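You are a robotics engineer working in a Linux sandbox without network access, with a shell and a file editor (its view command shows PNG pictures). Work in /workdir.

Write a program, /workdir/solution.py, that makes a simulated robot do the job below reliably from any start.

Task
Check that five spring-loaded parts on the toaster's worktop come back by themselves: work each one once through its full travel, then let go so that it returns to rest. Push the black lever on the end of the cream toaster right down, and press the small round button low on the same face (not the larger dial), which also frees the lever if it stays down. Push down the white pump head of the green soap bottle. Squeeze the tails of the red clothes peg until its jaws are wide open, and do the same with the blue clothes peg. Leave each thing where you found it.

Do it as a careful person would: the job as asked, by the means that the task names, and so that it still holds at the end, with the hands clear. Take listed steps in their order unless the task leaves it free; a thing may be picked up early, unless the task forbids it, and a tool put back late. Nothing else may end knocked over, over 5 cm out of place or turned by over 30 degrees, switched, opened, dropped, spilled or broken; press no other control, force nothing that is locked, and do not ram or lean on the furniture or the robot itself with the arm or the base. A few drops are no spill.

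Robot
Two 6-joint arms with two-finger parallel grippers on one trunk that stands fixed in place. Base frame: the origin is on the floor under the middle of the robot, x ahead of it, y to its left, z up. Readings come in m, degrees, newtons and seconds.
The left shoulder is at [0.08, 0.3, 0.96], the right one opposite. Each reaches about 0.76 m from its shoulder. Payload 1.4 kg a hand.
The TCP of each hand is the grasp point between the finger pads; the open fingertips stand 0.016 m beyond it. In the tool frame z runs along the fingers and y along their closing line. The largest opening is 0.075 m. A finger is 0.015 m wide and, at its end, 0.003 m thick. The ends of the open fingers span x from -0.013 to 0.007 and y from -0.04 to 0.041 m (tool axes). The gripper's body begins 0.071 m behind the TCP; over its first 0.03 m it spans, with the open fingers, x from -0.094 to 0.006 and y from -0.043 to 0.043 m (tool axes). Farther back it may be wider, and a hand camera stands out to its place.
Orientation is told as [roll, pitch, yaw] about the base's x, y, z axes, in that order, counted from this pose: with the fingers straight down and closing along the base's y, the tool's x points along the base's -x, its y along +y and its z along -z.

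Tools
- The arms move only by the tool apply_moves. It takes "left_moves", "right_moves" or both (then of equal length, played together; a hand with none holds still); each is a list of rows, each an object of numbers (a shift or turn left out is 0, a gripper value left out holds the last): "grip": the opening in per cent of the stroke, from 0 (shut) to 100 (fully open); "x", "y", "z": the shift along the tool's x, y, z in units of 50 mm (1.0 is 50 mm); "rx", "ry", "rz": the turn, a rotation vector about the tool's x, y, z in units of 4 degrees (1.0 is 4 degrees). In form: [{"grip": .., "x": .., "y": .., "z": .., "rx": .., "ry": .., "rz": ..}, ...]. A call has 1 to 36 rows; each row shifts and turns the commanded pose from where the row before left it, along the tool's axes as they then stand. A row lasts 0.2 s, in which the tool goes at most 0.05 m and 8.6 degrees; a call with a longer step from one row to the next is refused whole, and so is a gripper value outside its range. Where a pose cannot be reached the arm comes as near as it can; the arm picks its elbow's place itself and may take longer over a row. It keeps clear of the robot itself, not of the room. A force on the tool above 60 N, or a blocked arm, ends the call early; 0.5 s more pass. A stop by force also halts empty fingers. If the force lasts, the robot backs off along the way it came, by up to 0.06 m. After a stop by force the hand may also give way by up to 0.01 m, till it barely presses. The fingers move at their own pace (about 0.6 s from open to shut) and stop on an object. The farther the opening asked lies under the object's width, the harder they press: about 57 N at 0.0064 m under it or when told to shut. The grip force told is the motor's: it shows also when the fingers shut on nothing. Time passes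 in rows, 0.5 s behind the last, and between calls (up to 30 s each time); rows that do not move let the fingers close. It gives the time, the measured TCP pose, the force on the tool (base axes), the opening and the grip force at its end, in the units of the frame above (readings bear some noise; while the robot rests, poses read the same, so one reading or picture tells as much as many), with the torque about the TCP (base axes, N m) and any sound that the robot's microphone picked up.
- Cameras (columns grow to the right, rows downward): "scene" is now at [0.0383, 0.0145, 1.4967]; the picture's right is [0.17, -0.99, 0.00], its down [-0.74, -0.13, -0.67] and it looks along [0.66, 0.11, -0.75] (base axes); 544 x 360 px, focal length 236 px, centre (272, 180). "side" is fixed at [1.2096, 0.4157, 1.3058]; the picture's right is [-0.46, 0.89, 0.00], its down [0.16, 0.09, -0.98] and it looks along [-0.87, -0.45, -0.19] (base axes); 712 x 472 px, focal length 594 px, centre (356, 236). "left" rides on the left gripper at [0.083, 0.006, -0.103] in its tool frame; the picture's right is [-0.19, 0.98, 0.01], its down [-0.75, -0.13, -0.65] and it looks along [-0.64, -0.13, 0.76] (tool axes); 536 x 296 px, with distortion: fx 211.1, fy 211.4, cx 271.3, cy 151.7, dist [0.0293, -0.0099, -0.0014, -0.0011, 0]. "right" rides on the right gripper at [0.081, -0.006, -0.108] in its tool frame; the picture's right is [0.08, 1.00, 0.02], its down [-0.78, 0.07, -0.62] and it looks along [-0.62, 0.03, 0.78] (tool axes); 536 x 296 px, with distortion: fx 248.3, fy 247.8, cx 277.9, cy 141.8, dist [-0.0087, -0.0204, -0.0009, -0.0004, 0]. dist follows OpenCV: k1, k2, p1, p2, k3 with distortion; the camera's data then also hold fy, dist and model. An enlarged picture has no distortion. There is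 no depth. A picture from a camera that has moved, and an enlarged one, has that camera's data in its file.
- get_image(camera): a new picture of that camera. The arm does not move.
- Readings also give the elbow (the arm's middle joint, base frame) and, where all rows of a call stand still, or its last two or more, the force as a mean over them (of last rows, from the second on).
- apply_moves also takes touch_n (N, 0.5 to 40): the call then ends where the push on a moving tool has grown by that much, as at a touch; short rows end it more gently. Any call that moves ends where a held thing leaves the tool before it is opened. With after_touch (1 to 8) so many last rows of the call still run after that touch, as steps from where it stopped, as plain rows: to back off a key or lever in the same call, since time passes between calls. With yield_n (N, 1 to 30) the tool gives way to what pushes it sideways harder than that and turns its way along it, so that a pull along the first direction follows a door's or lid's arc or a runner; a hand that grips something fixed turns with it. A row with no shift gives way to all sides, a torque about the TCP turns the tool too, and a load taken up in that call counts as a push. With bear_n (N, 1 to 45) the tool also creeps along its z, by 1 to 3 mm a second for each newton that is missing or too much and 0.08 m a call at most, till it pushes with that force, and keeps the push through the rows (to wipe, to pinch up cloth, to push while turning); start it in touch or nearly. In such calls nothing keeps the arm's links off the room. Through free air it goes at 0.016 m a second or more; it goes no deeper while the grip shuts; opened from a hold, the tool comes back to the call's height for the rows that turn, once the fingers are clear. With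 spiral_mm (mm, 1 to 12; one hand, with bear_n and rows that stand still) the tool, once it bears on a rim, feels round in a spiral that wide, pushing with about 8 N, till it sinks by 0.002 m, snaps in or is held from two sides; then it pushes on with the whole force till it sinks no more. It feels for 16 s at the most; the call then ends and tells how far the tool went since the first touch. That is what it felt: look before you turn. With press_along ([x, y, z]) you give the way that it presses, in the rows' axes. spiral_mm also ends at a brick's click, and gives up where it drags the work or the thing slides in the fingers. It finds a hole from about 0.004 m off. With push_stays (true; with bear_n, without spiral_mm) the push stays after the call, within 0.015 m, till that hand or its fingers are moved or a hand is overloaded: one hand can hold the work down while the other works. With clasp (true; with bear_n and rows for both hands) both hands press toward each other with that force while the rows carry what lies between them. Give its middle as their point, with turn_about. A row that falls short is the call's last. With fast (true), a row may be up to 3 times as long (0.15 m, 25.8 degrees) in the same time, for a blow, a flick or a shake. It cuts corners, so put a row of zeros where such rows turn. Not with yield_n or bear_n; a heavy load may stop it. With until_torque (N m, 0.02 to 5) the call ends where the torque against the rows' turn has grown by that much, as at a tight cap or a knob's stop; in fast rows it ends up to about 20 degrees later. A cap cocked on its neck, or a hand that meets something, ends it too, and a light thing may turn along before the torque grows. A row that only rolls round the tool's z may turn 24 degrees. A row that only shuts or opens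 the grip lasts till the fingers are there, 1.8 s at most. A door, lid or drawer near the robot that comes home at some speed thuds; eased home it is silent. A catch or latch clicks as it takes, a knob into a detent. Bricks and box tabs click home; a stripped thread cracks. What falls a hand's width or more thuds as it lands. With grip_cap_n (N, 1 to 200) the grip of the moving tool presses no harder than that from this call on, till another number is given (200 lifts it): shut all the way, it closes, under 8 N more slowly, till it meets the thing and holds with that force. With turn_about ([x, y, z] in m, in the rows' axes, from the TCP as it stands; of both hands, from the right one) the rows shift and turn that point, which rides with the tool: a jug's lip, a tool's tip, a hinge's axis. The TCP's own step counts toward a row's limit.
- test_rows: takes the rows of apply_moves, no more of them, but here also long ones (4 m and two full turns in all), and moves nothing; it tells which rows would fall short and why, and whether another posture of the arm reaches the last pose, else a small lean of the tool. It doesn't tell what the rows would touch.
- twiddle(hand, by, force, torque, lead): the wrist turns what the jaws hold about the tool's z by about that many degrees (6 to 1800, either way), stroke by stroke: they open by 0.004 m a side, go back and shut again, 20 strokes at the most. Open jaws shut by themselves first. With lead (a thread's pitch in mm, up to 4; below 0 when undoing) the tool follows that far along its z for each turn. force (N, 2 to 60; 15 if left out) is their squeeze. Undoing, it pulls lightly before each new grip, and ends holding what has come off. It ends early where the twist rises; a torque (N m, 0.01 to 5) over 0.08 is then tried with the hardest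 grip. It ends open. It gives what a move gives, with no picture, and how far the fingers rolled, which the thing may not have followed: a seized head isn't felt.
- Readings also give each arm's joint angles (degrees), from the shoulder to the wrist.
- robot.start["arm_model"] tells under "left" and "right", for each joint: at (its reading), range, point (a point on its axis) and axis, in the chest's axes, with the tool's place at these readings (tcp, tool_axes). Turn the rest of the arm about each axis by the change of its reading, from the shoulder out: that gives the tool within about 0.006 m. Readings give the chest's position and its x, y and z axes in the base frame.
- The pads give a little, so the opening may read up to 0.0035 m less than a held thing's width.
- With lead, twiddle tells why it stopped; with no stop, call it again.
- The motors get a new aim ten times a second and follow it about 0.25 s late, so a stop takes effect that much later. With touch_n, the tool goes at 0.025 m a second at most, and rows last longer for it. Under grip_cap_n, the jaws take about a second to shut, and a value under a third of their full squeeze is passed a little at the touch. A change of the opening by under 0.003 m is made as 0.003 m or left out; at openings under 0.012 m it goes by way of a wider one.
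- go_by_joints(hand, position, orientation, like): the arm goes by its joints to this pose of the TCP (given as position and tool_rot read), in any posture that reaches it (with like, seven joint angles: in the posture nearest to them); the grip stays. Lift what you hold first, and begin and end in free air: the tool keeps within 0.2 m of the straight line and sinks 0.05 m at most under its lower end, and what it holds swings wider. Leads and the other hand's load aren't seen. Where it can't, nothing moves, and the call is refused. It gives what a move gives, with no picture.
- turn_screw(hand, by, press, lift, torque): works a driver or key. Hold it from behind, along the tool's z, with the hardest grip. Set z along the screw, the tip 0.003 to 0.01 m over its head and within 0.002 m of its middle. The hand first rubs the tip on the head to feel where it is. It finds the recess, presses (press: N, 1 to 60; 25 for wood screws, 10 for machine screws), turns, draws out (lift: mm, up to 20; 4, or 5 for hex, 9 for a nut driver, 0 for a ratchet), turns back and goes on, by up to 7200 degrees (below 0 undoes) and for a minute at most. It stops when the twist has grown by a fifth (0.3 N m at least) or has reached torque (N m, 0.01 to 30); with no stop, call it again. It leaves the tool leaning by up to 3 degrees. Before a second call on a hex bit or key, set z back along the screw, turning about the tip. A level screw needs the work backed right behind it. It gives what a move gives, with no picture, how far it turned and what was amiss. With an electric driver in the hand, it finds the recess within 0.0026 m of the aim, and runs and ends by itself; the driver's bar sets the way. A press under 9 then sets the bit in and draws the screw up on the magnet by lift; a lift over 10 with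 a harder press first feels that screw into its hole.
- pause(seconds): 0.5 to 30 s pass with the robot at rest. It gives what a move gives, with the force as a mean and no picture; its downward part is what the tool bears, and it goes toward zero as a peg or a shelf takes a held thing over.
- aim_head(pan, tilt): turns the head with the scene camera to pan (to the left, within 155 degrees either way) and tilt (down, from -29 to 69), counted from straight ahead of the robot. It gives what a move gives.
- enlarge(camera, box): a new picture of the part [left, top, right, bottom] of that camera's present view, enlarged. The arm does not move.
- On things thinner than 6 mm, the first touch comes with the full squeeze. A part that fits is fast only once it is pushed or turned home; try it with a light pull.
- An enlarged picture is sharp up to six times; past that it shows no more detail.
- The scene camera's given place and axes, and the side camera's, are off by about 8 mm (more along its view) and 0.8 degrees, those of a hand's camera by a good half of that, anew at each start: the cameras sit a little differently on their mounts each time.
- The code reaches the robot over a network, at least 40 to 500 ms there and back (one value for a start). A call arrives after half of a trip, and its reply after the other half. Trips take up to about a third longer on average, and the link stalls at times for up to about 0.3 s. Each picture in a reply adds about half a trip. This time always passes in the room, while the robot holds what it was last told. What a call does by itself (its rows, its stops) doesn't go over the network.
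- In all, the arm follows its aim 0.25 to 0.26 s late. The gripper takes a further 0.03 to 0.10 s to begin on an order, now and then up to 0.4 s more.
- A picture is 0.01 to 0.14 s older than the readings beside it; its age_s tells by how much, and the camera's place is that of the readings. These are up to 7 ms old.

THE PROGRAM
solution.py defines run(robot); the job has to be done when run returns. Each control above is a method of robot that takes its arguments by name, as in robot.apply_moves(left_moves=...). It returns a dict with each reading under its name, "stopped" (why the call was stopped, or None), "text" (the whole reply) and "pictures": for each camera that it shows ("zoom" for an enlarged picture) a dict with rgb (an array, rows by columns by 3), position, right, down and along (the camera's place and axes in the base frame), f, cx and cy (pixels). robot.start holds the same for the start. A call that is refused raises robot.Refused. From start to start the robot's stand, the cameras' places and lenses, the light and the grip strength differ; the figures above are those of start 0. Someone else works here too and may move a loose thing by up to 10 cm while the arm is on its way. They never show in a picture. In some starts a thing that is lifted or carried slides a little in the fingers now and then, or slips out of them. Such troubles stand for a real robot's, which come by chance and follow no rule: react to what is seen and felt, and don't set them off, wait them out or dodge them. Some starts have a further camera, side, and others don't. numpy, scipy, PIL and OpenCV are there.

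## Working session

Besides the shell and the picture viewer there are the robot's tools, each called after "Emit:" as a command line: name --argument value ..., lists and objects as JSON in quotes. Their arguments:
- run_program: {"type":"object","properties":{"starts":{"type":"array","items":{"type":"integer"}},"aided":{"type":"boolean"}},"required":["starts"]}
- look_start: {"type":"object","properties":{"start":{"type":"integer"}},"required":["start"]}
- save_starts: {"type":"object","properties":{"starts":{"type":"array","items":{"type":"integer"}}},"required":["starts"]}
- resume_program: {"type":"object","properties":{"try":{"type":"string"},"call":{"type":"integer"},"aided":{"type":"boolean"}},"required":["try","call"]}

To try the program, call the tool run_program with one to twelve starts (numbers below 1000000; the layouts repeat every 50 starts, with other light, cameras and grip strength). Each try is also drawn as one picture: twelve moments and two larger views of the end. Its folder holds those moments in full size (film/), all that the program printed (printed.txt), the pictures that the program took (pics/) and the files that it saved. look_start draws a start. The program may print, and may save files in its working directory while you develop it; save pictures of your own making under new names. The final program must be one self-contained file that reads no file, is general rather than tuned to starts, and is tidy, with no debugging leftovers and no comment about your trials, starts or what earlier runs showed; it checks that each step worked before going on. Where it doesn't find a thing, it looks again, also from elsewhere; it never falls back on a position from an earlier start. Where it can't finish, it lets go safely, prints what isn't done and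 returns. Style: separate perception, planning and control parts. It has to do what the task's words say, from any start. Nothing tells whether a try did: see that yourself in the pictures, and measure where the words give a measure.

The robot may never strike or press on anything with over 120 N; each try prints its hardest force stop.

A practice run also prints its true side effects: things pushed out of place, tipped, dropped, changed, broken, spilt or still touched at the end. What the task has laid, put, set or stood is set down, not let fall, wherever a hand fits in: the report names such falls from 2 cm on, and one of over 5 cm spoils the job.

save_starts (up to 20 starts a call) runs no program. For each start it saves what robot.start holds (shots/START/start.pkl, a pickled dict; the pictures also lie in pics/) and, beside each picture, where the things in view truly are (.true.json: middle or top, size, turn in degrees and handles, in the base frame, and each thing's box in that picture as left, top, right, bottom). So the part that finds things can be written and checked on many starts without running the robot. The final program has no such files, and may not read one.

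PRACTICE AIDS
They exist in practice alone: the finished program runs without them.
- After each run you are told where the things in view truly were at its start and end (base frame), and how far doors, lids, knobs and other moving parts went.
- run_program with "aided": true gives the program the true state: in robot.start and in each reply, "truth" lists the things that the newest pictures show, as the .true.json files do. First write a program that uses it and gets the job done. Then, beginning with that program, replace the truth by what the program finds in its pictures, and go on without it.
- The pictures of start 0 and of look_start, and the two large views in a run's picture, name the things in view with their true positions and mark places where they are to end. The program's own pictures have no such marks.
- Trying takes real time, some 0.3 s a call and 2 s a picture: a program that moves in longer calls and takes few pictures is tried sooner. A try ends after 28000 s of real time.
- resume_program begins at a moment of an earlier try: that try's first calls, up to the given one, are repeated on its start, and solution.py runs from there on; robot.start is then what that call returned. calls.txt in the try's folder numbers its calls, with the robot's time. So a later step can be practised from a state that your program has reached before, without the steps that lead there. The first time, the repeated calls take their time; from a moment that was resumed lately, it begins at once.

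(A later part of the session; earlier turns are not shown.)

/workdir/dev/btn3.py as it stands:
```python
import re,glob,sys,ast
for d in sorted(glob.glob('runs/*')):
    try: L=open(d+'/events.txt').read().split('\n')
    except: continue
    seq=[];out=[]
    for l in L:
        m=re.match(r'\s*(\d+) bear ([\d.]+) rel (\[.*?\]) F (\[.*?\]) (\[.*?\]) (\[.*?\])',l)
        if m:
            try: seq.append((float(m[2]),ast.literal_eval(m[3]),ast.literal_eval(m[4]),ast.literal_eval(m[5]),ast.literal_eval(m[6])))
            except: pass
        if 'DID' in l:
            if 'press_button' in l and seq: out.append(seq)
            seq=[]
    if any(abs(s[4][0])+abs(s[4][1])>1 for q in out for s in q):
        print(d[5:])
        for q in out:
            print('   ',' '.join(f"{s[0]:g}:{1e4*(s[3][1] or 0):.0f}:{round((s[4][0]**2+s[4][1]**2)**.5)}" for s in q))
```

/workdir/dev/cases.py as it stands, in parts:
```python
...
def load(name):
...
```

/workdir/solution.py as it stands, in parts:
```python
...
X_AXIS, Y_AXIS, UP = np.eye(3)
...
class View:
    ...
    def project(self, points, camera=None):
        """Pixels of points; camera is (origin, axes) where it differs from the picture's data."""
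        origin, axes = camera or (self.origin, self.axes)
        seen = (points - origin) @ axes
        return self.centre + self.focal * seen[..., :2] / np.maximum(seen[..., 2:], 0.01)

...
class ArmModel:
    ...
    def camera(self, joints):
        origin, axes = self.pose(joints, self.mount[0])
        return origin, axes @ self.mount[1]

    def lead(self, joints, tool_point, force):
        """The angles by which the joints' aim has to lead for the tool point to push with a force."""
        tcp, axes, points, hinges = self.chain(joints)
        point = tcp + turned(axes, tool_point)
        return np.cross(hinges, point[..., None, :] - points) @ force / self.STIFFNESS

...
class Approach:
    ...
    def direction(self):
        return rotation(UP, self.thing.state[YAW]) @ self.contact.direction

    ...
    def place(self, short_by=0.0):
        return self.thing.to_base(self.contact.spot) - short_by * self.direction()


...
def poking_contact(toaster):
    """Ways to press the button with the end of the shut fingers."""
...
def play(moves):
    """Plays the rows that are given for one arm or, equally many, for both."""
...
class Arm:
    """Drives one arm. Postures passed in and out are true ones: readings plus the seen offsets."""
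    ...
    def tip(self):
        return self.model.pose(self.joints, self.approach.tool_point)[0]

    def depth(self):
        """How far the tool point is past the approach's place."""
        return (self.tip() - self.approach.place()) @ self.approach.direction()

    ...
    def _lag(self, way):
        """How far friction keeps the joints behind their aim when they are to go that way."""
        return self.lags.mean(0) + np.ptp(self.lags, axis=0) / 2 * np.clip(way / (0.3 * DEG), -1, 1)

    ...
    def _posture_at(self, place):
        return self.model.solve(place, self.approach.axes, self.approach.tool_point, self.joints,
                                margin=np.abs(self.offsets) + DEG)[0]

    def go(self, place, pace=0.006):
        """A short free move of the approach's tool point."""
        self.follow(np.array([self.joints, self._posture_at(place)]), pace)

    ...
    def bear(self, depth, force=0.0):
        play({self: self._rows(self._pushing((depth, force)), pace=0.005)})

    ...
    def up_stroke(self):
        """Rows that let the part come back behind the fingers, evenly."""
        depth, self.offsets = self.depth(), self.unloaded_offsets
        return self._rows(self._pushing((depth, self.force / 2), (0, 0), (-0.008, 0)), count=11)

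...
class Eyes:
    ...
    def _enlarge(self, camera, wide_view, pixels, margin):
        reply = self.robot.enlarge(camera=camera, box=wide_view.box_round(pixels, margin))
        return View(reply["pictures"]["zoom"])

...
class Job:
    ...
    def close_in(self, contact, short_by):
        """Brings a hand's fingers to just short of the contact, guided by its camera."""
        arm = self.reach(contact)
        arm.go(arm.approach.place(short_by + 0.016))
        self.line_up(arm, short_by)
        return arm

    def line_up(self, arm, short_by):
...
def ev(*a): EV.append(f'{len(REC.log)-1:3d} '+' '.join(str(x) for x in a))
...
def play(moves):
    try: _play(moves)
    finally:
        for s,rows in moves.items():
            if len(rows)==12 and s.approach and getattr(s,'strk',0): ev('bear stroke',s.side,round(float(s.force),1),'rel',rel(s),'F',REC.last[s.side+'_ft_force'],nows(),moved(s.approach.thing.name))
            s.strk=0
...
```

```bash
cd /workdir && cp -r src src_v8b && cp src_v8/*.py src/ && cat dev/build.sh && cat > dev/x4.py <<'E'

def _pb(self, toaster):
    arm = self.close_in(poking_contact(toaster), 0.006)
    self.strokes += 1
    arm.bear(0.001)
    while arm.force < 24 and arm.depth() < 0.018:
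        arm.bear(arm.depth() + 0.001, arm.force + 1.5)
        if arm.force > 12 and arm.force % 3 == 0:
            p = arm.model.wide_view
            self.eyes._enlarge(arm.side, p, p.project(arm.tip()[None], arm.model.camera(arm.joints)), 45)
    ev('DID press_button')
Job.press_button = _pb
E
sh dev/build.sh button && cat dev/x4.py >> solution.py
```

```text
#!/bin/sh
# build.sh final | build.sh [step words to keep]
cd /workdir; cat src/*.py > solution.py
[ "$1" = final ] || { echo "ONLY='$*'.split()" >> solution.py; cat dev/harness.py >> solution.py; }
python3 -c "import solution"
```

Emit:
run_program --starts '[19,18,3,12]' --aided true

```text
start 19: the program ran to its end; ended at 69 s after 49 calls; force stops 0; side effects: toaster was pushed out of place; picture: runs/045_start19/film.png
truly, at the start (base frame, m): toaster lever middle [0.648, -0.18, 1.034], slid to -0.0 (shut 0.0, open 0.076); toaster cancel button middle [0.598, -0.082, 0.946], slid to -0.0 (shut 0.0, open 0.002); washing-up liquid pump head middle [0.543, 0.157, 1.072], slid to -0.0 (shut 0.0, open 0.016); seventh clothes peg jaw middle [0.575, 0.06, 0.913], turned to -0.0 degrees (shut 0.0, open 16.0); ninth clothes peg jaw middle [0.471, -0.026, 0.913], turned to -0.0 degrees (shut 0.0, open 16.0); washing-up liquid pump middle [0.561, 0.16, 0.975], turned -80.0 degrees; toaster browning dial middle [0.551, -0.12, 0.946], turned to 100.0 degrees (shut 0.0, open 250.0); clothes peg middle [0.47, -0.017, 0.913], turned 102.0 degrees; clothes peg middle [0.576, 0.069, 0.913], turned 89.0 degrees; toaster middle [0.669, -0.202, 1.003], turned -137.0 degrees; baking cupboard right door middle [0.427, 0.09, 0.507], turned to 0.0 degrees (shut 0.0, open 100.0); saucepan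 middle [0.773, 0.257, 0.957], turned -168.0 degrees
truly, at the end (base frame, m): toaster lever middle [0.681, -0.218, 1.034], slid to -0.0 (shut 0.0, open 0.076); toaster cancel button middle [0.64, -0.116, 0.946], slid to -0.0 (shut 0.0, open 0.002); washing-up liquid pump head middle [0.543, 0.157, 1.072], slid to -0.0 (shut 0.0, open 0.016); seventh clothes peg jaw middle [0.575, 0.06, 0.913], turned to -0.0 degrees (shut 0.0, open 16.0); ninth clothes peg jaw middle [0.471, -0.026, 0.913], turned to -0.0 degrees (shut 0.0, open 16.0); washing-up liquid pump middle [0.561, 0.16, 0.975], turned -80.0 degrees; toaster browning dial middle [0.59, -0.15, 0.946], turned to 100.0 degrees (shut 0.0, open 250.0); toaster middle [0.7, -0.243, 1.003], turned -142.0 degrees; clothes peg middle [0.47, -0.017, 0.913], turned 102.0 degrees; clothes peg middle [0.576, 0.069, 0.913], turned 89.0 degrees
truly, parts that move: toaster lever slides from 0 (shut) to 76 (open) mm: -0 at the start, -0 to -0 on the way, -0 at the end; toaster cancel button slides from 0 (shut) to 2 (open) mm: -0 at the start, -0 to 2 on the way, -0 at the end; washing-up liquid pump head slides from 0 (shut) to 16 (open) mm: -0 at the start, -0 to -0 on the way, -0 at the end; seventh clothes peg jaw turns from 0 (shut) to 16 (open) degrees: -0 at the start, -0 to -0 on the way, -0 at the end; ninth clothes peg jaw turns from 0 (shut) to 16 (open) degrees: -0 at the start, -0 to -0 on the way, -0 at the end; toaster browning dial turns from 0 (shut) to 250 (open) degrees: 100 at the start, 100 to 100 on the way, 100 at the end; baking cupboard right door turns from 0 (shut) to 100 (open) degrees: 0 at the start, 0 to 0 on the way, 0 at the end; hood isolator switch turns from 0 (shut) to 50 (open)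 degrees: 0 at the start, 0 to 0 on the way, 0 at the end

start 18: the program ran to its end; ended at 75 s after 45 calls; force stops 0; side effects: none; picture: runs/045_start18/film.png
truly, at the start (base frame, m): toaster lever middle [0.649, -0.234, 1.046], slid to -0.0 (shut 0.0, open 0.076); toaster cancel button middle [0.607, -0.132, 0.958], slid to -0.0 (shut 0.0, open 0.002); washing-up liquid pump head middle [0.607, 0.153, 1.084], slid to -0.0 (shut 0.0, open 0.016); seventh clothes peg jaw middle [0.503, 0.034, 0.925], turned to -0.0 degrees (shut 0.0, open 16.0); ninth clothes peg jaw middle [0.469, -0.051, 0.925], turned to -0.0 degrees (shut 0.0, open 16.0); washing-up liquid pump middle [0.62, 0.165, 0.987], turned -48.0 degrees; clothes peg middle [0.506, 0.042, 0.925], turned 73.0 degrees; toaster browning dial middle [0.558, -0.166, 0.958], turned to 100.0 degrees (shut 0.0, open 250.0); clothes peg middle [0.477, -0.047, 0.925], turned 36.0 degrees; toaster middle [0.669, -0.258, 1.015], turned -142.0 degrees; baking cupboard right door middle [0.451, 0.052, 0.519], turned to 0.0 degrees (shut 0.0, open 100.0)
truly, at the end (base frame, m): toaster lever middle [0.676, -0.268, 1.046], slid to -0.0 (shut 0.0, open 0.076); toaster cancel button middle [0.64, -0.164, 0.958], slid to -0.0 (shut 0.0, open 0.002); washing-up liquid pump head middle [0.607, 0.153, 1.084], slid to -0.0 (shut 0.0, open 0.016); seventh clothes peg jaw middle [0.503, 0.034, 0.925], turned to -0.0 degrees (shut 0.0, open 16.0); ninth clothes peg jaw middle [0.469, -0.051, 0.925], turned to -0.0 degrees (shut 0.0, open 16.0); toaster browning dial middle [0.588, -0.196, 0.958], turned to 100.0 degrees (shut 0.0, open 250.0); washing-up liquid pump middle [0.62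, 0.165, 0.987], turned -48.0 degrees; clothes peg middle [0.477, -0.047, 0.925], turned 36.0 degrees; toaster middle [0.693, -0.294, 1.015], turned -145.0 degrees; clothes peg middle [0.506, 0.042, 0.925], turned 73.0 degrees; hood isolator switch middle [0.669, -0.485, 1.216], turned to 0.0 degrees (shut 0.0, open 50.0); fridge isolator switch middle [0.701, -0.46, 1.216], turned to 0.0 degrees (shut 0.0, open 50.0); oven isolator switch middle [0.732, -0.435, 1.216], turned to 0.0 degrees (shut 0.0, open 50.0); dishwasher isolator switch middle [0.763, -0.41, 1.216], turned to 0.0 degrees (shut 0.0, open 50.0)
truly, parts that move: toaster lever slides from 0 (shut) to 76 (open) mm: -0 at the start, -0 to -0 on the way, -0 at the end; toaster cancel button slides from 0 (shut) to 2 (open) mm: -0 at the start, -0 to 2 on the way, -0 at the end; washing-up liquid pump head slides from 0 (shut) to 16 (open) mm: -0 at the start, -0 to -0 on the way, -0 at the end; seventh clothes peg jaw turns from 0 (shut) to 16 (open) degrees: -0 at the start, -0 to -0 on the way, -0 at the end; ninth clothes peg jaw turns from 0 (shut) to 16 (open) degrees: -0 at the start, -0 to -0 on the way, -0 at the end; toaster browning dial turns from 0 (shut) to 250 (open) degrees: 100 at the start, 100 to 100 on the way, 100 at the end; baking cupboard right door turns from 0 (shut) to 100 (open) degrees: 0 at the start, 0 to 0 on the way, 0 at the end; fridge isolator switch turns from 0 (shut) to 50 (open) degrees: 0 at the start, 0 to 0 on the way, 0 at the end

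start 3: the program ran to its end; ended at 63 s after 45 calls; force stops 0; side effects: toaster was pushed out of place; picture: runs/045_start3/film.png
truly, at the start (base frame, m): toaster lever middle [0.611, -0.262, 1.041], slid to -0.0 (shut 0.0, open 0.076); washing-up liquid pump head middle [0.533, 0.039, 1.079], slid to -0.0 (shut 0.0, open 0.016); seventh clothes peg jaw middle [0.447, 0.02, 0.92], turned to -0.0 degrees (shut 0.0, open 16.0); ninth clothes peg jaw middle [0.431, -0.15, 0.92], turned to -0.0 degrees (shut 0.0, open 16.0); toaster browning dial middle [0.517, -0.198, 0.953], turned to 100.0 degrees (shut 0.0, open 250.0); clothes peg middle [0.436, -0.143, 0.92], turned 60.0 degrees; clothes peg middle [0.455, 0.017, 0.92], turned -11.0 degrees; toaster middle [0.631, -0.286, 1.01], turned -140.0 degrees; washing-up liquid pump middle [0.549, 0.048, 0.982], turned -61.0 degrees; saucepan middle [0.758, 0.255, 0.964], turned -158.0 degrees; hood isolator switch middle [0.64, -0.512, 1.211], turned to 0.0 degrees (shut 0.0, open 50.0); fridge isolator switch middle [0.671, -0.486, 1.211], turned to 0.0 degrees (shut 0.0, open 50.0)
truly, at the end (base frame, m): toaster lever middle [0.648, -0.306, 1.041], slid to -0.0 (shut 0.0, open 0.076); toaster cancel button middle [0.607, -0.204, 0.953], slid to -0.0 (shut 0.0, open 0.002); washing-up liquid pump head middle [0.533, 0.039, 1.079], slid to -0.0 (shut 0.0, open 0.016); seventh clothes peg jaw middle [0.447, 0.02, 0.92], turned to -0.0 degrees (shut 0.0, open 16.0); ninth clothes peg jaw middle [0.431, -0.15, 0.92], turned to -0.0 degrees (shut 0.0, open 16.0); toaster browning dial middle [0.558, -0.238, 0.953], turned to 100.0 degrees (shut 0.0, open 250.0); clothes peg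 middle [0.436, -0.143, 0.92], turned 60.0 degrees; toaster middle [0.667, -0.331, 1.01], turned -142.0 degrees; hood isolator switch middle [0.64, -0.512, 1.211], turned to 0.0 degrees (shut 0.0, open 50.0); washing-up liquid pump middle [0.549, 0.048, 0.982], turned -61.0 degrees; fridge isolator switch middle [0.671, -0.486, 1.211], turned to 0.0 degrees (shut 0.0, open 50.0); clothes peg middle [0.455, 0.017, 0.92], turned -11.0 degrees; oven isolator switch middle [0.701, -0.46, 1.211], turned to 0.0 degrees (shut 0.0, open 50.0); dishwasher isolator switch middle [0.732, -0.434, 1.211], turned to 0.0 degrees (shut 0.0, open 50.0)
truly, parts that move: toaster lever slides from 0 (shut) to 76 (open) mm: -0 at the start, -0 to -0 on the way, -0 at the end; washing-up liquid pump head slides from 0 (shut) to 16 (open) mm: -0 at the start, -0 to -0 on the way, -0 at the end; seventh clothes peg jaw turns from 0 (shut) to 16 (open) degrees: -0 at the start, -0 to -0 on the way, -0 at the end; ninth clothes peg jaw turns from 0 (shut) to 16 (open) degrees: -0 at the start, -0 to -0 on the way, -0 at the end; toaster browning dial turns from 0 (shut) to 250 (open) degrees: 100 at the start, 100 to 100 on the way, 100 at the end; hood isolator switch turns from 0 (shut) to 50 (open) degrees: 0 at the start, 0 to 0 on the way, 0 at the end; fridge isolator switch turns from 0 (shut) to 50 (open) degrees: 0 at the start, 0 to 0 on the way, 0 at the end; oven isolator switch turns from 0 (shut) to 50 (open) degrees: 0 at the start, 0 to 0 on the way, 0 at the end

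start 12: the program ran to its end; ended at 73 s after 53 calls; force stops 0; side effects: none; picture: runs/045_start12/film.png
truly, at the start (base frame, m): toaster lever middle [0.658, -0.139, 1.045], slid to -0.0 (shut 0.0, open 0.076); washing-up liquid pump head middle [0.578, 0.164, 1.083], slid to -0.0 (shut 0.0, open 0.016); seventh clothes peg jaw middle [0.476, 0.11, 0.924], turned to -0.0 degrees (shut 0.0, open 16.0); ninth clothes peg jaw middle [0.426, -0.059, 0.924], turned to -0.0 degrees (shut 0.0, open 16.0); clothes peg middle [0.484, 0.112, 0.924], turned 18.0 degrees; washing-up liquid pump middle [0.592, 0.174, 0.986], turned -55.0 degrees; clothes peg middle [0.424, -0.051, 0.924], turned 106.0 degrees; toaster browning dial middle [0.556, -0.09, 0.957], turned to 100.0 degrees (shut 0.0, open 250.0); toaster middle [0.682, -0.16, 1.014], turned -131.0 degrees; saucepan middle [0.756, 0.319, 0.968], turned -106.0 degrees; saucepan lid middle [0.779, 0.399, 1.034], turned -106.0 degrees; baking cupboard right door middle [0.411, 0.106, 0.518], turned to 0.0 degrees (shut 0.0, open 100.0)
truly, at the end (base frame, m): toaster lever middle [0.668, -0.147, 1.045], slid to -0.0 (shut 0.0, open 0.076); toaster cancel button middle [0.612, -0.052, 0.957], slid to -0.0 (shut 0.0, open 0.002); washing-up liquid pump head middle [0.578, 0.164, 1.083], slid to -0.0 (shut 0.0, open 0.016); seventh clothes peg jaw middle [0.476, 0.11, 0.924], turned to -0.0 degrees (shut 0.0, open 16.0); ninth clothes peg jaw middle [0.426, -0.059, 0.924], turned to -0.0 degrees (shut 0.0, open 16.0); clothes peg middle [0.484, 0.112, 0.924], turned 18.0 degrees; washing-up liquid pump middle [0.592, 0.174, 0.986], turned -55.0 degrees; clothes peg middle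 [0.424, -0.051, 0.924], turned 106.0 degrees; toaster browning dial middle [0.568, -0.094, 0.957], turned to 100.0 degrees (shut 0.0, open 250.0); toaster middle [0.691, -0.168, 1.014], turned -133.0 degrees; saucepan lid middle [0.779, 0.399, 1.034], turned -106.0 degrees; saucepan middle [0.756, 0.319, 0.968], turned -106.0 degrees
truly, parts that move: toaster lever slides from 0 (shut) to 76 (open) mm: -0 at the start, -0 to -0 on the way, -0 at the end; washing-up liquid pump head slides from 0 (shut) to 16 (open) mm: -0 at the start, -0 to -0 on the way, -0 at the end; seventh clothes peg jaw turns from 0 (shut) to 16 (open) degrees: -0 at the start, -0 to -0 on the way, -0 at the end; ninth clothes peg jaw turns from 0 (shut) to 16 (open) degrees: -0 at the start, -0 to -0 on the way, -0 at the end; toaster browning dial turns from 0 (shut) to 250 (open) degrees: 100 at the start, 100 to 100 on the way, 100 at the end; baking cupboard right door turns from 0 (shut) to 100 (open) degrees: 0 at the start, 0 to 0 on the way, 0 at the end; fridge isolator switch turns from 0 (shut) to 50 (open) degrees: 0 at the start, 0 to 0 on the way, 0 at the end; toaster cancel button slides from 0 (shut) to 2 (open) mm: -0 at the start, -0 to 2 on the way, -0 at the end
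```

```bash
cd /workdir && python3 dev/btn3.py | sed -n '/045_/,$p'; for s in 19 18 3 12; do grep bear runs/045_start$s/events.txt | tail -6 | cut -c1-130; echo; done
```

```text
045_start12
    0:0:0 1.5:0:0 3:0:0 4.5:0:0 6:3:0 7.5:9:0 9:9:0 10.5:13:0 12:17:0 13.5:20:0 15:20:3 16.5:20:6 18:20:13
045_start18
    0:4:0 1.5:17:0 3:20:0 4.5:20:0 6:20:0 7.5:20:0 9:20:0 10.5:20:0 12:20:0 13.5:20:0 15:20:0 16.5:20:3 18:0:26
045_start19
    0:0:0 1.5:17:0 3:20:0 4.5:20:0 6:20:0 7.5:20:0 9:20:0 10.5:20:0 12:20:0 13.5:20:0 15:20:0 16.5:20:3 18:0:45
045_start3
    0:0:0 1.5:0:0 3:0:0 4.5:0:0 6:0:0 7.5:1:0 9:3:0 10.5:5:0 12:7:0 13.5:9:0 15:9:1 16.5:12:3 18:0:48
 35 bear 12.0 rel [9.4, -1.0, 1.6] F [-11.5, 6.6, -0.8] [-0.0, 0.002, -0.0, -0.0, -0.0] [0, 0, 0, 0]
 36 bear 13.5 rel [10.7, -1.7, 1.4] F [-10.8, 9.4, 1.4] [-0.0, 0.002, -0.0, -0.0, -0.0] [0, 0, 0, 0]
 37 bear 15.0 rel [10.7, -1.6, 2.2] F [-11.2, 11.1, 0.2] [-0.0, 0.002, -0.0, -0.0, -0.0] [0, 0, 0, 0]
 39 bear 16.5 rel [13.6, -1.4, 2.5] F [-12.1, 9.5, 0.7] [-0.0, 0.002, -0.0, -0.0, -0.0] [3, 0, 0, -1]
 40 bear 18.0 rel [55.8, -22.7, 11.1] F [-8.5, 2.7, -0.5] [-0.0, -0.0, -0.0, -0.0, -0.0] [36, -27, 0, -5]
 42 bear stroke right 0.0 rel [-9.7, 2.8, -1.5] F [3.5, 3.2, 0.1] [-0.0, -0.0, -0.0, -0.0, -0.0] [40, -33, 0, -5]

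 31 bear 12.0 rel [7.8, 0.1, 0.5] F [-6.8, 10.4, 0.1] [-0.0, 0.002, -0.0, -0.0, -0.0] [0, 0, 0, 0]
 32 bear 13.5 rel [7.9, -0.4, -1.3] F [-4.9, 13.5, 1.0] [-0.0, 0.002, -0.0, -0.0, -0.0] [0, 0, 0, 0]
 33 bear 15.0 rel [8.7, -2.0, -1.9] F [-5.0, 16.8, 1.1] [-0.0, 0.002, -0.0, -0.0, -0.0] [0, 0, 0, 0]
 35 bear 16.5 rel [13.1, 0.3, 3.5] F [-3.7, 17.5, 1.0] [-0.0, 0.002, -0.0, -0.0, -0.0] [2, -2, 0, 0]
 36 bear 18.0 rel [38.7, -10.3, 8.1] F [-3.0, 12.8, 1.8] [0.0, -0.0, -0.0, -0.0, -0.0] [20, -17, 0, -3]
 38 bear stroke right 0.0 rel [-8.3, -0.7, -6.1] F [-1.0, -2.5, -1.3] [-0.0, -0.0, -0.0, -0.0, -0.0] [30, -32, 0, -3]

 31 bear 12.0 rel [3.7, -2.1, -1.1] F [-9.4, 9.2, 0.5] [-0.0, 0.0007, -0.0, -0.0, -0.0] [0, 0, 0, 0]
 32 bear 13.5 rel [4.6, -2.1, -0.6] F [-8.8, 10.1, 0.3] [-0.0, 0.0009, -0.0, -0.0, -0.0] [0, 0, 0, 0]
 33 bear 15.0 rel [5.6, -2.1, -0.0] F [-8.5, 12.4, -0.3] [-0.0, 0.0009, -0.0, -0.0, -0.0] [1, 0, 0, 0]
 35 bear 16.5 rel [9.2, -1.7, 0.5] F [-10.9, 12.6, 0.0] [-0.0, 0.0012, -0.0, -0.0, -0.0] [2, -2, 0, 0]
 36 bear 18.0 rel [54.5, -29.0, 13.7] F [-3.7, 2.8, 0.5] [-0.0, -0.0, -0.0, -0.0, -0.0] [33, -35, 0, -2]
 38 bear stroke right 0.0 rel [-8.8, 2.6, -2.4] F [4.0, 2.0, -0.8] [-0.0, -0.0, -0.0, -0.0, -0.0] [40, -42, 0, -2]

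 39 bear 12.0 rel [9.5, -1.7, 2.0] F [-11.1, 8.1, 0.6] [-0.0, 0.0017, -0.0, -0.0, -0.0] [0, 0, 0, 0]
 40 bear 13.5 rel [10.7, -1.9, 1.3] F [-12.1, 7.1, -0.4] [-0.0, 0.002, -0.0, -0.0, -0.0] [0, 0, 0, 0]
 41 bear 15.0 rel [13.0, -1.4, 1.5] F [-10.1, 10.0, 0.6] [-0.0, 0.002, -0.0, -0.0, -0.0] [3, 1, 0, -1]
 43 bear 16.5 rel [17.5, -1.5, 2.4] F [-19.0, 3.7, -1.8] [-0.0, 0.002, -0.0, -0.0, -0.0] [6, -1, 0, -1]
 44 bear 18.0 rel [24.9, -1.7, 6.0] F [-15.2, 7.4, -1.1] [-0.0, 0.002, -0.0, -0.0, -0.0] [12, -4, 0, -2]
 46 bear stroke right 0.0 rel [-9.4, 0.3, -3.9] F [2.4, 1.3, -0.9] [-0.0, -0.0, -0.0, -0.0, -0.0] [12, -4, 0, -2]
```

```bash
cd /workdir
cat > dev/x4.py <<'E'

DOWN=[0.0]
def _pushing(self, *pairs):
    approach = self.approach
    postures = [self._posture_at(approach.place(-depth)) for depth, _ in pairs]
    leads = [self.model.lead(posture, approach.tool_point, force * approach.direction() - DOWN[0]*max(force-13.5,0)*UP)
             for posture, (_, force) in zip(postures, pairs)]
    self.force = pairs[-1][1]
    return np.add(postures, leads) + self._lag(postures[-1] - self.joints)
Arm._pushing=_pushing
def _pb(self, toaster):
    c=poking_contact(toaster)
    arm = self.close_in(c, 0.006)
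    self.strokes += 1
    DOWN[0]=1.0
    for up,steps in ((0.002,(21,)),(0.0,(21,)),(0.002,(16,18.5,21)),(0.0,(16,18.5,21))):
        c.spot=toaster.BUTTON_FACE+up*UP
        self.line_up(arm,0.006)
        arm.bear(0.001)
        for f in (3,6,9,12,13.5)+steps:
            arm.bear(arm.depth() + 0.001, f)
            if arm.depth()>0.025: break
        d=arm.depth()
        p = arm.model.wide_view
        self.eyes._enlarge(arm.side, p, p.project(arm.tip()[None], arm.model.camera(arm.joints)), 45)
        ev('DID press_button',up,steps)
        play({arm: arm.up_stroke()})
        if d>0.025: break
        arm.go(arm.approach.place(0.02))
Job.press_button = _pb
E
sh dev/build.sh button && cat dev/x4.py >> solution.py
```

```text
(no output)
```

Emit:
run_program --starts '[19,18,3,12]' --aided true

```text
start 19: the program ran to its end; ended at 71 s after 51 calls; force stops 0; side effects: toaster was pushed out of place; picture: runs/046_start19/film.png
truly, at the start (base frame, m): toaster lever middle [0.648, -0.18, 1.034], slid to -0.0 (shut 0.0, open 0.076); toaster cancel button middle [0.598, -0.082, 0.946], slid to -0.0 (shut 0.0, open 0.002); washing-up liquid pump head middle [0.543, 0.157, 1.072], slid to -0.0 (shut 0.0, open 0.016); seventh clothes peg jaw middle [0.575, 0.06, 0.913], turned to -0.0 degrees (shut 0.0, open 16.0); ninth clothes peg jaw middle [0.471, -0.026, 0.913], turned to -0.0 degrees (shut 0.0, open 16.0); washing-up liquid pump middle [0.561, 0.16, 0.975], turned -80.0 degrees; toaster browning dial middle [0.551, -0.12, 0.946], turned to 100.0 degrees (shut 0.0, open 250.0); clothes peg middle [0.47, -0.017, 0.913], turned 102.0 degrees; clothes peg middle [0.576, 0.069, 0.913], turned 89.0 degrees; toaster middle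 [0.669, -0.202, 1.003], turned -137.0 degrees; baking cupboard right door middle [0.427, 0.09, 0.507], turned to 0.0 degrees (shut 0.0, open 100.0); saucepan middle [0.773, 0.257, 0.957], turned -168.0 degrees
truly, at the end (base frame, m): toaster lever middle [0.686, -0.226, 1.034], slid to -0.0 (shut 0.0, open 0.076); toaster cancel button middle [0.64, -0.127, 0.946], slid to -0.0 (shut 0.0, open 0.002); washing-up liquid pump head middle [0.543, 0.157, 1.072], slid to -0.0 (shut 0.0, open 0.016); seventh clothes peg jaw middle [0.575, 0.06, 0.913], turned to -0.0 degrees (shut 0.0, open 16.0); ninth clothes peg jaw middle [0.471, -0.026, 0.913], turned to -0.0 degrees (shut 0.0, open 16.0); washing-up liquid pump middle [0.561, 0.16, 0.975], turned -80.0 degrees; toaster browning dial middle [0.592, -0.163, 0.946], turned to 100.0 degrees (shut 0.0, open 250.0); toaster middle [0.706, -0.25, 1.003], turned -139.0 degrees; clothes peg middle [0.47, -0.017, 0.913], turned 102.0 degrees; clothes peg middle [0.576, 0.069, 0.913], turned 89.0 degrees
truly, parts that move: toaster lever slides from 0 (shut) to 76 (open) mm: -0 at the start, -0 to -0 on the way, -0 at the end; toaster cancel button slides from 0 (shut) to 2 (open) mm: -0 at the start, -0 to 2 on the way, -0 at the end; washing-up liquid pump head slides from 0 (shut) to 16 (open) mm: -0 at the start, -0 to -0 on the way, -0 at the end; seventh clothes peg jaw turns from 0 (shut) to 16 (open) degrees: -0 at the start, -0 to -0 on the way, -0 at the end; ninth clothes peg jaw turns from 0 (shut) to 16 (open) degrees: -0 at the start, -0 to -0 on the way, -0 at the end; toaster browning dial turns from 0 (shut) to 250 (open) degrees: 100 at the start, 100 to 100 on the way, 100 at the end; baking cupboard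 right door turns from 0 (shut) to 100 (open) degrees: 0 at the start, 0 to 0 on the way, 0 at the end; hood isolator switch turns from 0 (shut) to 50 (open) degrees: 0 at the start, 0 to 0 on the way, 0 at the end

start 18: the program ran to its end; ended at 82 s after 49 calls; force stops 0; side effects: none; picture: runs/046_start18/film.png
truly, at the start (base frame, m): toaster lever middle [0.649, -0.234, 1.046], slid to -0.0 (shut 0.0, open 0.076); toaster cancel button middle [0.607, -0.132, 0.958], slid to -0.0 (shut 0.0, open 0.002); washing-up liquid pump head middle [0.607, 0.153, 1.084], slid to -0.0 (shut 0.0, open 0.016); seventh clothes peg jaw middle [0.503, 0.034, 0.925], turned to -0.0 degrees (shut 0.0, open 16.0); ninth clothes peg jaw middle [0.469, -0.051, 0.925], turned to -0.0 degrees (shut 0.0, open 16.0); washing-up liquid pump middle [0.62, 0.165, 0.987], turned -48.0 degrees; clothes peg middle [0.506, 0.042, 0.925], turned 73.0 degrees; toaster browning dial middle [0.558, -0.166, 0.958], turned to 100.0 degrees (shut 0.0, open 250.0); clothes peg middle [0.477, -0.047, 0.925], turned 36.0 degrees; toaster middle [0.669, -0.258, 1.015], turned -142.0 degrees; baking cupboard right door middle [0.451, 0.052, 0.519], turned to 0.0 degrees (shut 0.0, open 100.0)
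truly, at the end (base frame, m): toaster lever middle [0.674, -0.269, 1.046], slid to -0.0 (shut 0.0, open 0.076); toaster cancel button middle [0.637, -0.165, 0.958], slid to -0.0 (shut 0.0, open 0.002); washing-up liquid pump head middle [0.607, 0.153, 1.084], slid to -0.0 (shut 0.0, open 0.016); seventh clothes peg jaw middle [0.503, 0.034, 0.925], turned to -0.0 degrees (shut 0.0, open 16.0); ninth clothes peg jaw middle [0.469, -0.051, 0.925], turned to -0.0 degrees (shut 0.0, open 16.0); toaster browning dial middle [0.586, -0.197, 0.958], turned to 100.0 degrees (shut 0.0, open 250.0); washing-up liquid pump middle [0.62, 0.165, 0.987], turned -48.0 degrees; toaster middle [0.692, -0.295, 1.015], turned -145.0 degrees; clothes peg middle [0.477, -0.047, 0.925], turned 36.0 degrees; clothes peg middle [0.506, 0.042, 0.925], turned 73.0 degrees; hood isolator switch middle [0.669, -0.485, 1.216], turned to 0.0 degrees (shut 0.0, open 50.0); fridge isolator switch middle [0.701, -0.46, 1.216], turned to 0.0 degrees (shut 0.0, open 50.0); oven isolator switch middle [0.732, -0.435, 1.216], turned to 0.0 degrees (shut 0.0, open 50.0); dishwasher isolator switch middle [0.763, -0.41, 1.216], turned to 0.0 degrees (shut 0.0, open 50.0)
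truly, parts that move: toaster lever slides from 0 (shut) to 76 (open) mm: -0 at the start, -0 to -0 on the way, -0 at the end; toaster cancel button slides from 0 (shut) to 2 (open) mm: -0 at the start, -0 to 2 on the way, -0 at the end; washing-up liquid pump head slides from 0 (shut) to 16 (open) mm: -0 at the start, -0 to -0 on the way, -0 at the end; seventh clothes peg jaw turns from 0 (shut) to 16 (open) degrees: -0 at the start, -0 to -0 on the way, -0 at the end; ninth clothes peg jaw turns from 0 (shut) to 16 (open) degrees: -0 at the start, -0 to -0 on the way, -0 at the end; toaster browning dial turns from 0 (shut) to 250 (open) degrees: 100 at the start, 100 to 100 on the way, 100 at the end; baking cupboard right door turns from 0 (shut) to 100 (open) degrees: 0 at the start, 0 to 0 on the way, 0 at the end; fridge isolator switch turns from 0 (shut) to 50 (open) degrees: 0 at the start, 0 to 0 on the way, 0 at the end

start 3: the program ran to its end; ended at 60 s after 41 calls; force stops 0; side effects: toaster was pushed out of place; picture: runs/046_start3/film.png
truly, at the start (base frame, m): toaster lever middle [0.611, -0.262, 1.041], slid to -0.0 (shut 0.0, open 0.076); washing-up liquid pump head middle [0.533, 0.039, 1.079], slid to -0.0 (shut 0.0, open 0.016); seventh clothes peg jaw middle [0.447, 0.02, 0.92], turned to -0.0 degrees (shut 0.0, open 16.0); ninth clothes peg jaw middle [0.431, -0.15, 0.92], turned to -0.0 degrees (shut 0.0, open 16.0); toaster browning dial middle [0.517, -0.198, 0.953], turned to 100.0 degrees (shut 0.0, open 250.0); clothes peg middle [0.436, -0.143, 0.92], turned 60.0 degrees; clothes peg middle [0.455, 0.017, 0.92], turned -11.0 degrees; toaster middle [0.631, -0.286, 1.01], turned -140.0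 degrees; washing-up liquid pump middle [0.549, 0.048, 0.982], turned -61.0 degrees; saucepan middle [0.758, 0.255, 0.964], turned -158.0 degrees; hood isolator switch middle [0.64, -0.512, 1.211], turned to 0.0 degrees (shut 0.0, open 50.0); fridge isolator switch middle [0.671, -0.486, 1.211], turned to 0.0 degrees (shut 0.0, open 50.0)
truly, at the end (base frame, m): toaster lever middle [0.649, -0.309, 1.041], slid to -0.0 (shut 0.0, open 0.076); toaster cancel button middle [0.603, -0.208, 0.953], slid to -0.0 (shut 0.0, open 0.002); washing-up liquid pump head middle [0.533, 0.039, 1.079], slid to -0.0 (shut 0.0, open 0.016); seventh clothes peg jaw middle [0.447, 0.02, 0.92], turned to -0.0 degrees (shut 0.0, open 16.0); ninth clothes peg jaw middle [0.431, -0.15, 0.92], turned to -0.0 degrees (shut 0.0, open 16.0); toaster browning dial middle [0.555, -0.244, 0.953], turned to 100.0 degrees (shut 0.0, open 250.0); clothes peg middle [0.436, -0.143, 0.92], turned 60.0 degrees; toaster middle [0.669, -0.332, 1.01], turned -140.0 degrees; hood isolator switch middle [0.64, -0.512, 1.211], turned to 0.0 degrees (shut 0.0, open 50.0); washing-up liquid pump middle [0.549, 0.048, 0.982], turned -61.0 degrees; fridge isolator switch middle [0.671, -0.486, 1.211], turned to 0.0 degrees (shut 0.0, open 50.0); clothes peg middle [0.455, 0.017, 0.92], turned -11.0 degrees; oven isolator switch middle [0.701, -0.46, 1.211], turned to 0.0 degrees (shut 0.0, open 50.0); dishwasher isolator switch middle [0.732, -0.434, 1.211], turned to 0.0 degrees (shut 0.0, open 50.0)
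truly, parts that move: toaster lever slides from 0 (shut) to 76 (open) mm: -0 at the start, -0 to -0 on the way, -0 at the end; washing-up liquid pump head slides from 0 (shut) to 16 (open) mm: -0 at the start, -0 to -0 on the way, -0 at the end; seventh clothes peg jaw turns from 0 (shut) to 16 (open) degrees: -0 at the start, -0 to -0 on the way, -0 at the end; ninth clothes peg jaw turns from 0 (shut) to 16 (open) degrees: -0 at the start, -0 to -0 on the way, -0 at the end; toaster browning dial turns from 0 (shut) to 250 (open) degrees: 100 at the start, 100 to 100 on the way, 100 at the end; hood isolator switch turns from 0 (shut) to 50 (open) degrees: 0 at the start, 0 to 0 on the way, 0 at the end; fridge isolator switch turns from 0 (shut) to 50 (open) degrees: 0 at the start, 0 to 0 on the way, 0 at the end; oven isolator switch turns from 0 (shut) to 50 (open) degrees: 0 at the start, 0 to 0 on the way, 0 at the end

start 12: the program ran to its end; ended at 144 s after 100 calls; force stops 0; side effects: none; picture: runs/046_start12/film.png
truly, at the start (base frame, m): toaster lever middle [0.658, -0.139, 1.045], slid to -0.0 (shut 0.0, open 0.076); washing-up liquid pump head middle [0.578, 0.164, 1.083], slid to -0.0 (shut 0.0, open 0.016); seventh clothes peg jaw middle [0.476, 0.11, 0.924], turned to -0.0 degrees (shut 0.0, open 16.0); ninth clothes peg jaw middle [0.426, -0.059, 0.924], turned to -0.0 degrees (shut 0.0, open 16.0); clothes peg middle [0.484, 0.112, 0.924], turned 18.0 degrees; washing-up liquid pump middle [0.592, 0.174, 0.986], turned -55.0 degrees; clothes peg middle [0.424, -0.051, 0.924], turned 106.0 degrees; toaster browning dial middle [0.556, -0.09, 0.957], turned to 100.0 degrees (shut 0.0, open 250.0); toaster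 middle [0.682, -0.16, 1.014], turned -131.0 degrees; saucepan middle [0.756, 0.319, 0.968], turned -106.0 degrees; saucepan lid middle [0.779, 0.399, 1.034], turned -106.0 degrees; baking cupboard right door middle [0.411, 0.106, 0.518], turned to 0.0 degrees (shut 0.0, open 100.0)
truly, at the end (base frame, m): toaster lever middle [0.683, -0.162, 1.045], slid to -0.0 (shut 0.0, open 0.076); toaster cancel button middle [0.629, -0.066, 0.957], slid to -0.0 (shut 0.0, open 0.002); washing-up liquid pump head middle [0.578, 0.164, 1.083], slid to -0.0 (shut 0.0, open 0.016); seventh clothes peg jaw middle [0.476, 0.11, 0.924], turned to -0.0 degrees (shut 0.0, open 16.0); ninth clothes peg jaw middle [0.426, -0.059, 0.924], turned to -0.0 degrees (shut 0.0, open 16.0); clothes peg middle [0.484, 0.112, 0.924], turned 18.0 degrees; washing-up liquid pump middle [0.592, 0.174, 0.986], turned -55.0 degrees; clothes peg middle [0.424, -0.051, 0.924], turned 106.0 degrees; toaster browning dial middle [0.584, -0.106, 0.957], turned to 100.0 degrees (shut 0.0, open 250.0); toaster middle [0.705, -0.184, 1.014], turned -135.0 degrees; saucepan lid middle [0.779, 0.399, 1.034], turned -106.0 degrees; saucepan middle [0.756, 0.319, 0.968], turned -106.0 degrees
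truly, parts that move: toaster lever slides from 0 (shut) to 76 (open) mm: -0 at the start, -0 to -0 on the way, -0 at the end; washing-up liquid pump head slides from 0 (shut) to 16 (open) mm: -0 at the start, -0 to -0 on the way, -0 at the end; seventh clothes peg jaw turns from 0 (shut) to 16 (open) degrees: -0 at the start, -0 to -0 on the way, -0 at the end; ninth clothes peg jaw turns from 0 (shut) to 16 (open) degrees: -0 at the start, -0 to -0 on the way, -0 at the end; toaster browning dial turns from 0 (shut) to 250 (open) degrees: 100 at the start, 100 to 100 on the way, 100 at the end; baking cupboard right door turns from 0 (shut) to 100 (open) degrees: 0 at the start, 0 to 0 on the way, 0 at the end; fridge isolator switch turns from 0 (shut) to 50 (open) degrees: 0 at the start, 0 to 0 on the way, 0 at the end; toaster cancel button slides from 0 (shut) to 2 (open) mm: -0 at the start, -0 to 2 on the way, -0 at the end
```

```bash
cd /workdir && python3 dev/btn3.py | sed -n '/046_/,$p'; for s in 19 18 3; do grep bear runs/046_start$s/events.txt | tail -3 | cut -c1-130; echo; done; ls runs/045_start19/pics | tail -12;  ls runs/046_start19/pics | tail -5
```

```text
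046_start12
    0:0:0 3:0:0 6:2:0 9:10:0 12:15:0 13.5:20:0 21:0:8
    0:0:8 3:0:8 6:4:8 9:12:8 12:15:8 13.5:19:8 21:0:12
    0:0:12 3:0:12 6:2:12 9:9:12 12:15:12 13.5:18:12 16:20:12 18.5:20:12 21:0:18
    0:0:18 3:0:18 6:3:18 9:8:18 12:16:18 13.5:17:19 16:20:19 18.5:0:27 21:0:34
046_start18
    0:8:0 3:20:0 6:20:0 9:20:0 12:20:0 13.5:20:0 21:0:21
046_start19
    0:0:0 3:20:0 6:20:0 9:20:0 12:20:0 13.5:20:0 21:0:49
046_start3
    0:0:0 3:0:0 6:0:0 9:2:0 12:6:0 13.5:10:0 21:0:48
 41 bear 13.5 rel [9.8, -2.0, 0.3] F [-10.7, 9.4, -0.9] [-0.0, 0.002, -0.0, -0.0, -0.0] [0, 0, 0, 0]
 42 bear 21.0 rel [58.5, -37.0, -35.9] F [-3.8, 3.9, 1.2] [-0.0, -0.0, -0.0, -0.0, -0.0] [32, -37, 0, -2]
 44 bear stroke right 0.0 rel [-7.8, 5.1, 4.4] F [-1.2, -2.1, -0.1] [-0.0, -0.0, -0.0, -0.0, -0.0] [41, -45, 0, -2]

 39 bear 13.5 rel [9.1, -1.2, 1.2] F [-13.8, 6.8, -1.5] [-0.0, 0.002, -0.0, -0.0, -0.0] [0, 0, 0, 0]
 40 bear 21.0 rel [31.7, -17.3, -25.6] F [-9.1, 10.4, 3.4] [-0.0, -0.0, -0.0, -0.0, -0.0] [14, -15, 0, -2]
 42 bear stroke right 0.0 rel [-7.5, 0.7, 2.3] F [3.6, 1.8, -0.4] [-0.0, -0.0, -0.0, -0.0, -0.0] [29, -33, 0, -3]

 31 bear 13.5 rel [6.3, -1.6, -1.0] F [-10.1, 10.6, -0.4] [-0.0, 0.001, -0.0, -0.0, -0.0] [0, 0, 0, 0]
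 32 bear 21.0 rel [53.6, -45.1, -18.5] F [-3.5, 3.3, 3.7] [-0.0, -0.0, -0.0, -0.0, -0.0] [32, -36, 0, -1]
 34 bear stroke right 0.0 rel [-8.6, 7.9, 4.9] F [3.4, 2.3, -2.0] [-0.0, -0.0, -0.0, -0.0, -0.0] [38, -46, 0, 0]

031_zoom.json
031_zoom.png
046_zoom.json
046_zoom.png
050_zoom.json
050_zoom.png
058_zoom.json
058_zoom.png
059_zoom.json
059_zoom.png
060_zoom.json
060_zoom.png
060_zoom.png
061_zoom.json
061_zoom.png
062_zoom.json
062_zoom.png
```

```bash
cd /workdir && python3 - <<'E'
import pickle,cv2,numpy as np
rows=[]
for r in ('045_start19','045_start18','045_start3','045_start12'):
    L=pickle.load(open(f'runs/{r}/log.pkl','rb'))
    Z=[(i,x['pictures']['zoom']['rgb']) for i,(n,k,x) in enumerate(L) if n=='enlarge' and k['camera']!='scene']
    ims=[cv2.putText(cv2.resize(im,(426,300)),f'{r} {i}',(5,20),0,0.6,(255,0,0),2) for i,im in Z[-3:]]
    rows.append(np.hstack(ims))
cv2.imwrite('tmp/a.png',np.vstack(rows)[...,::-1])
E
```

```text
(no output)
```

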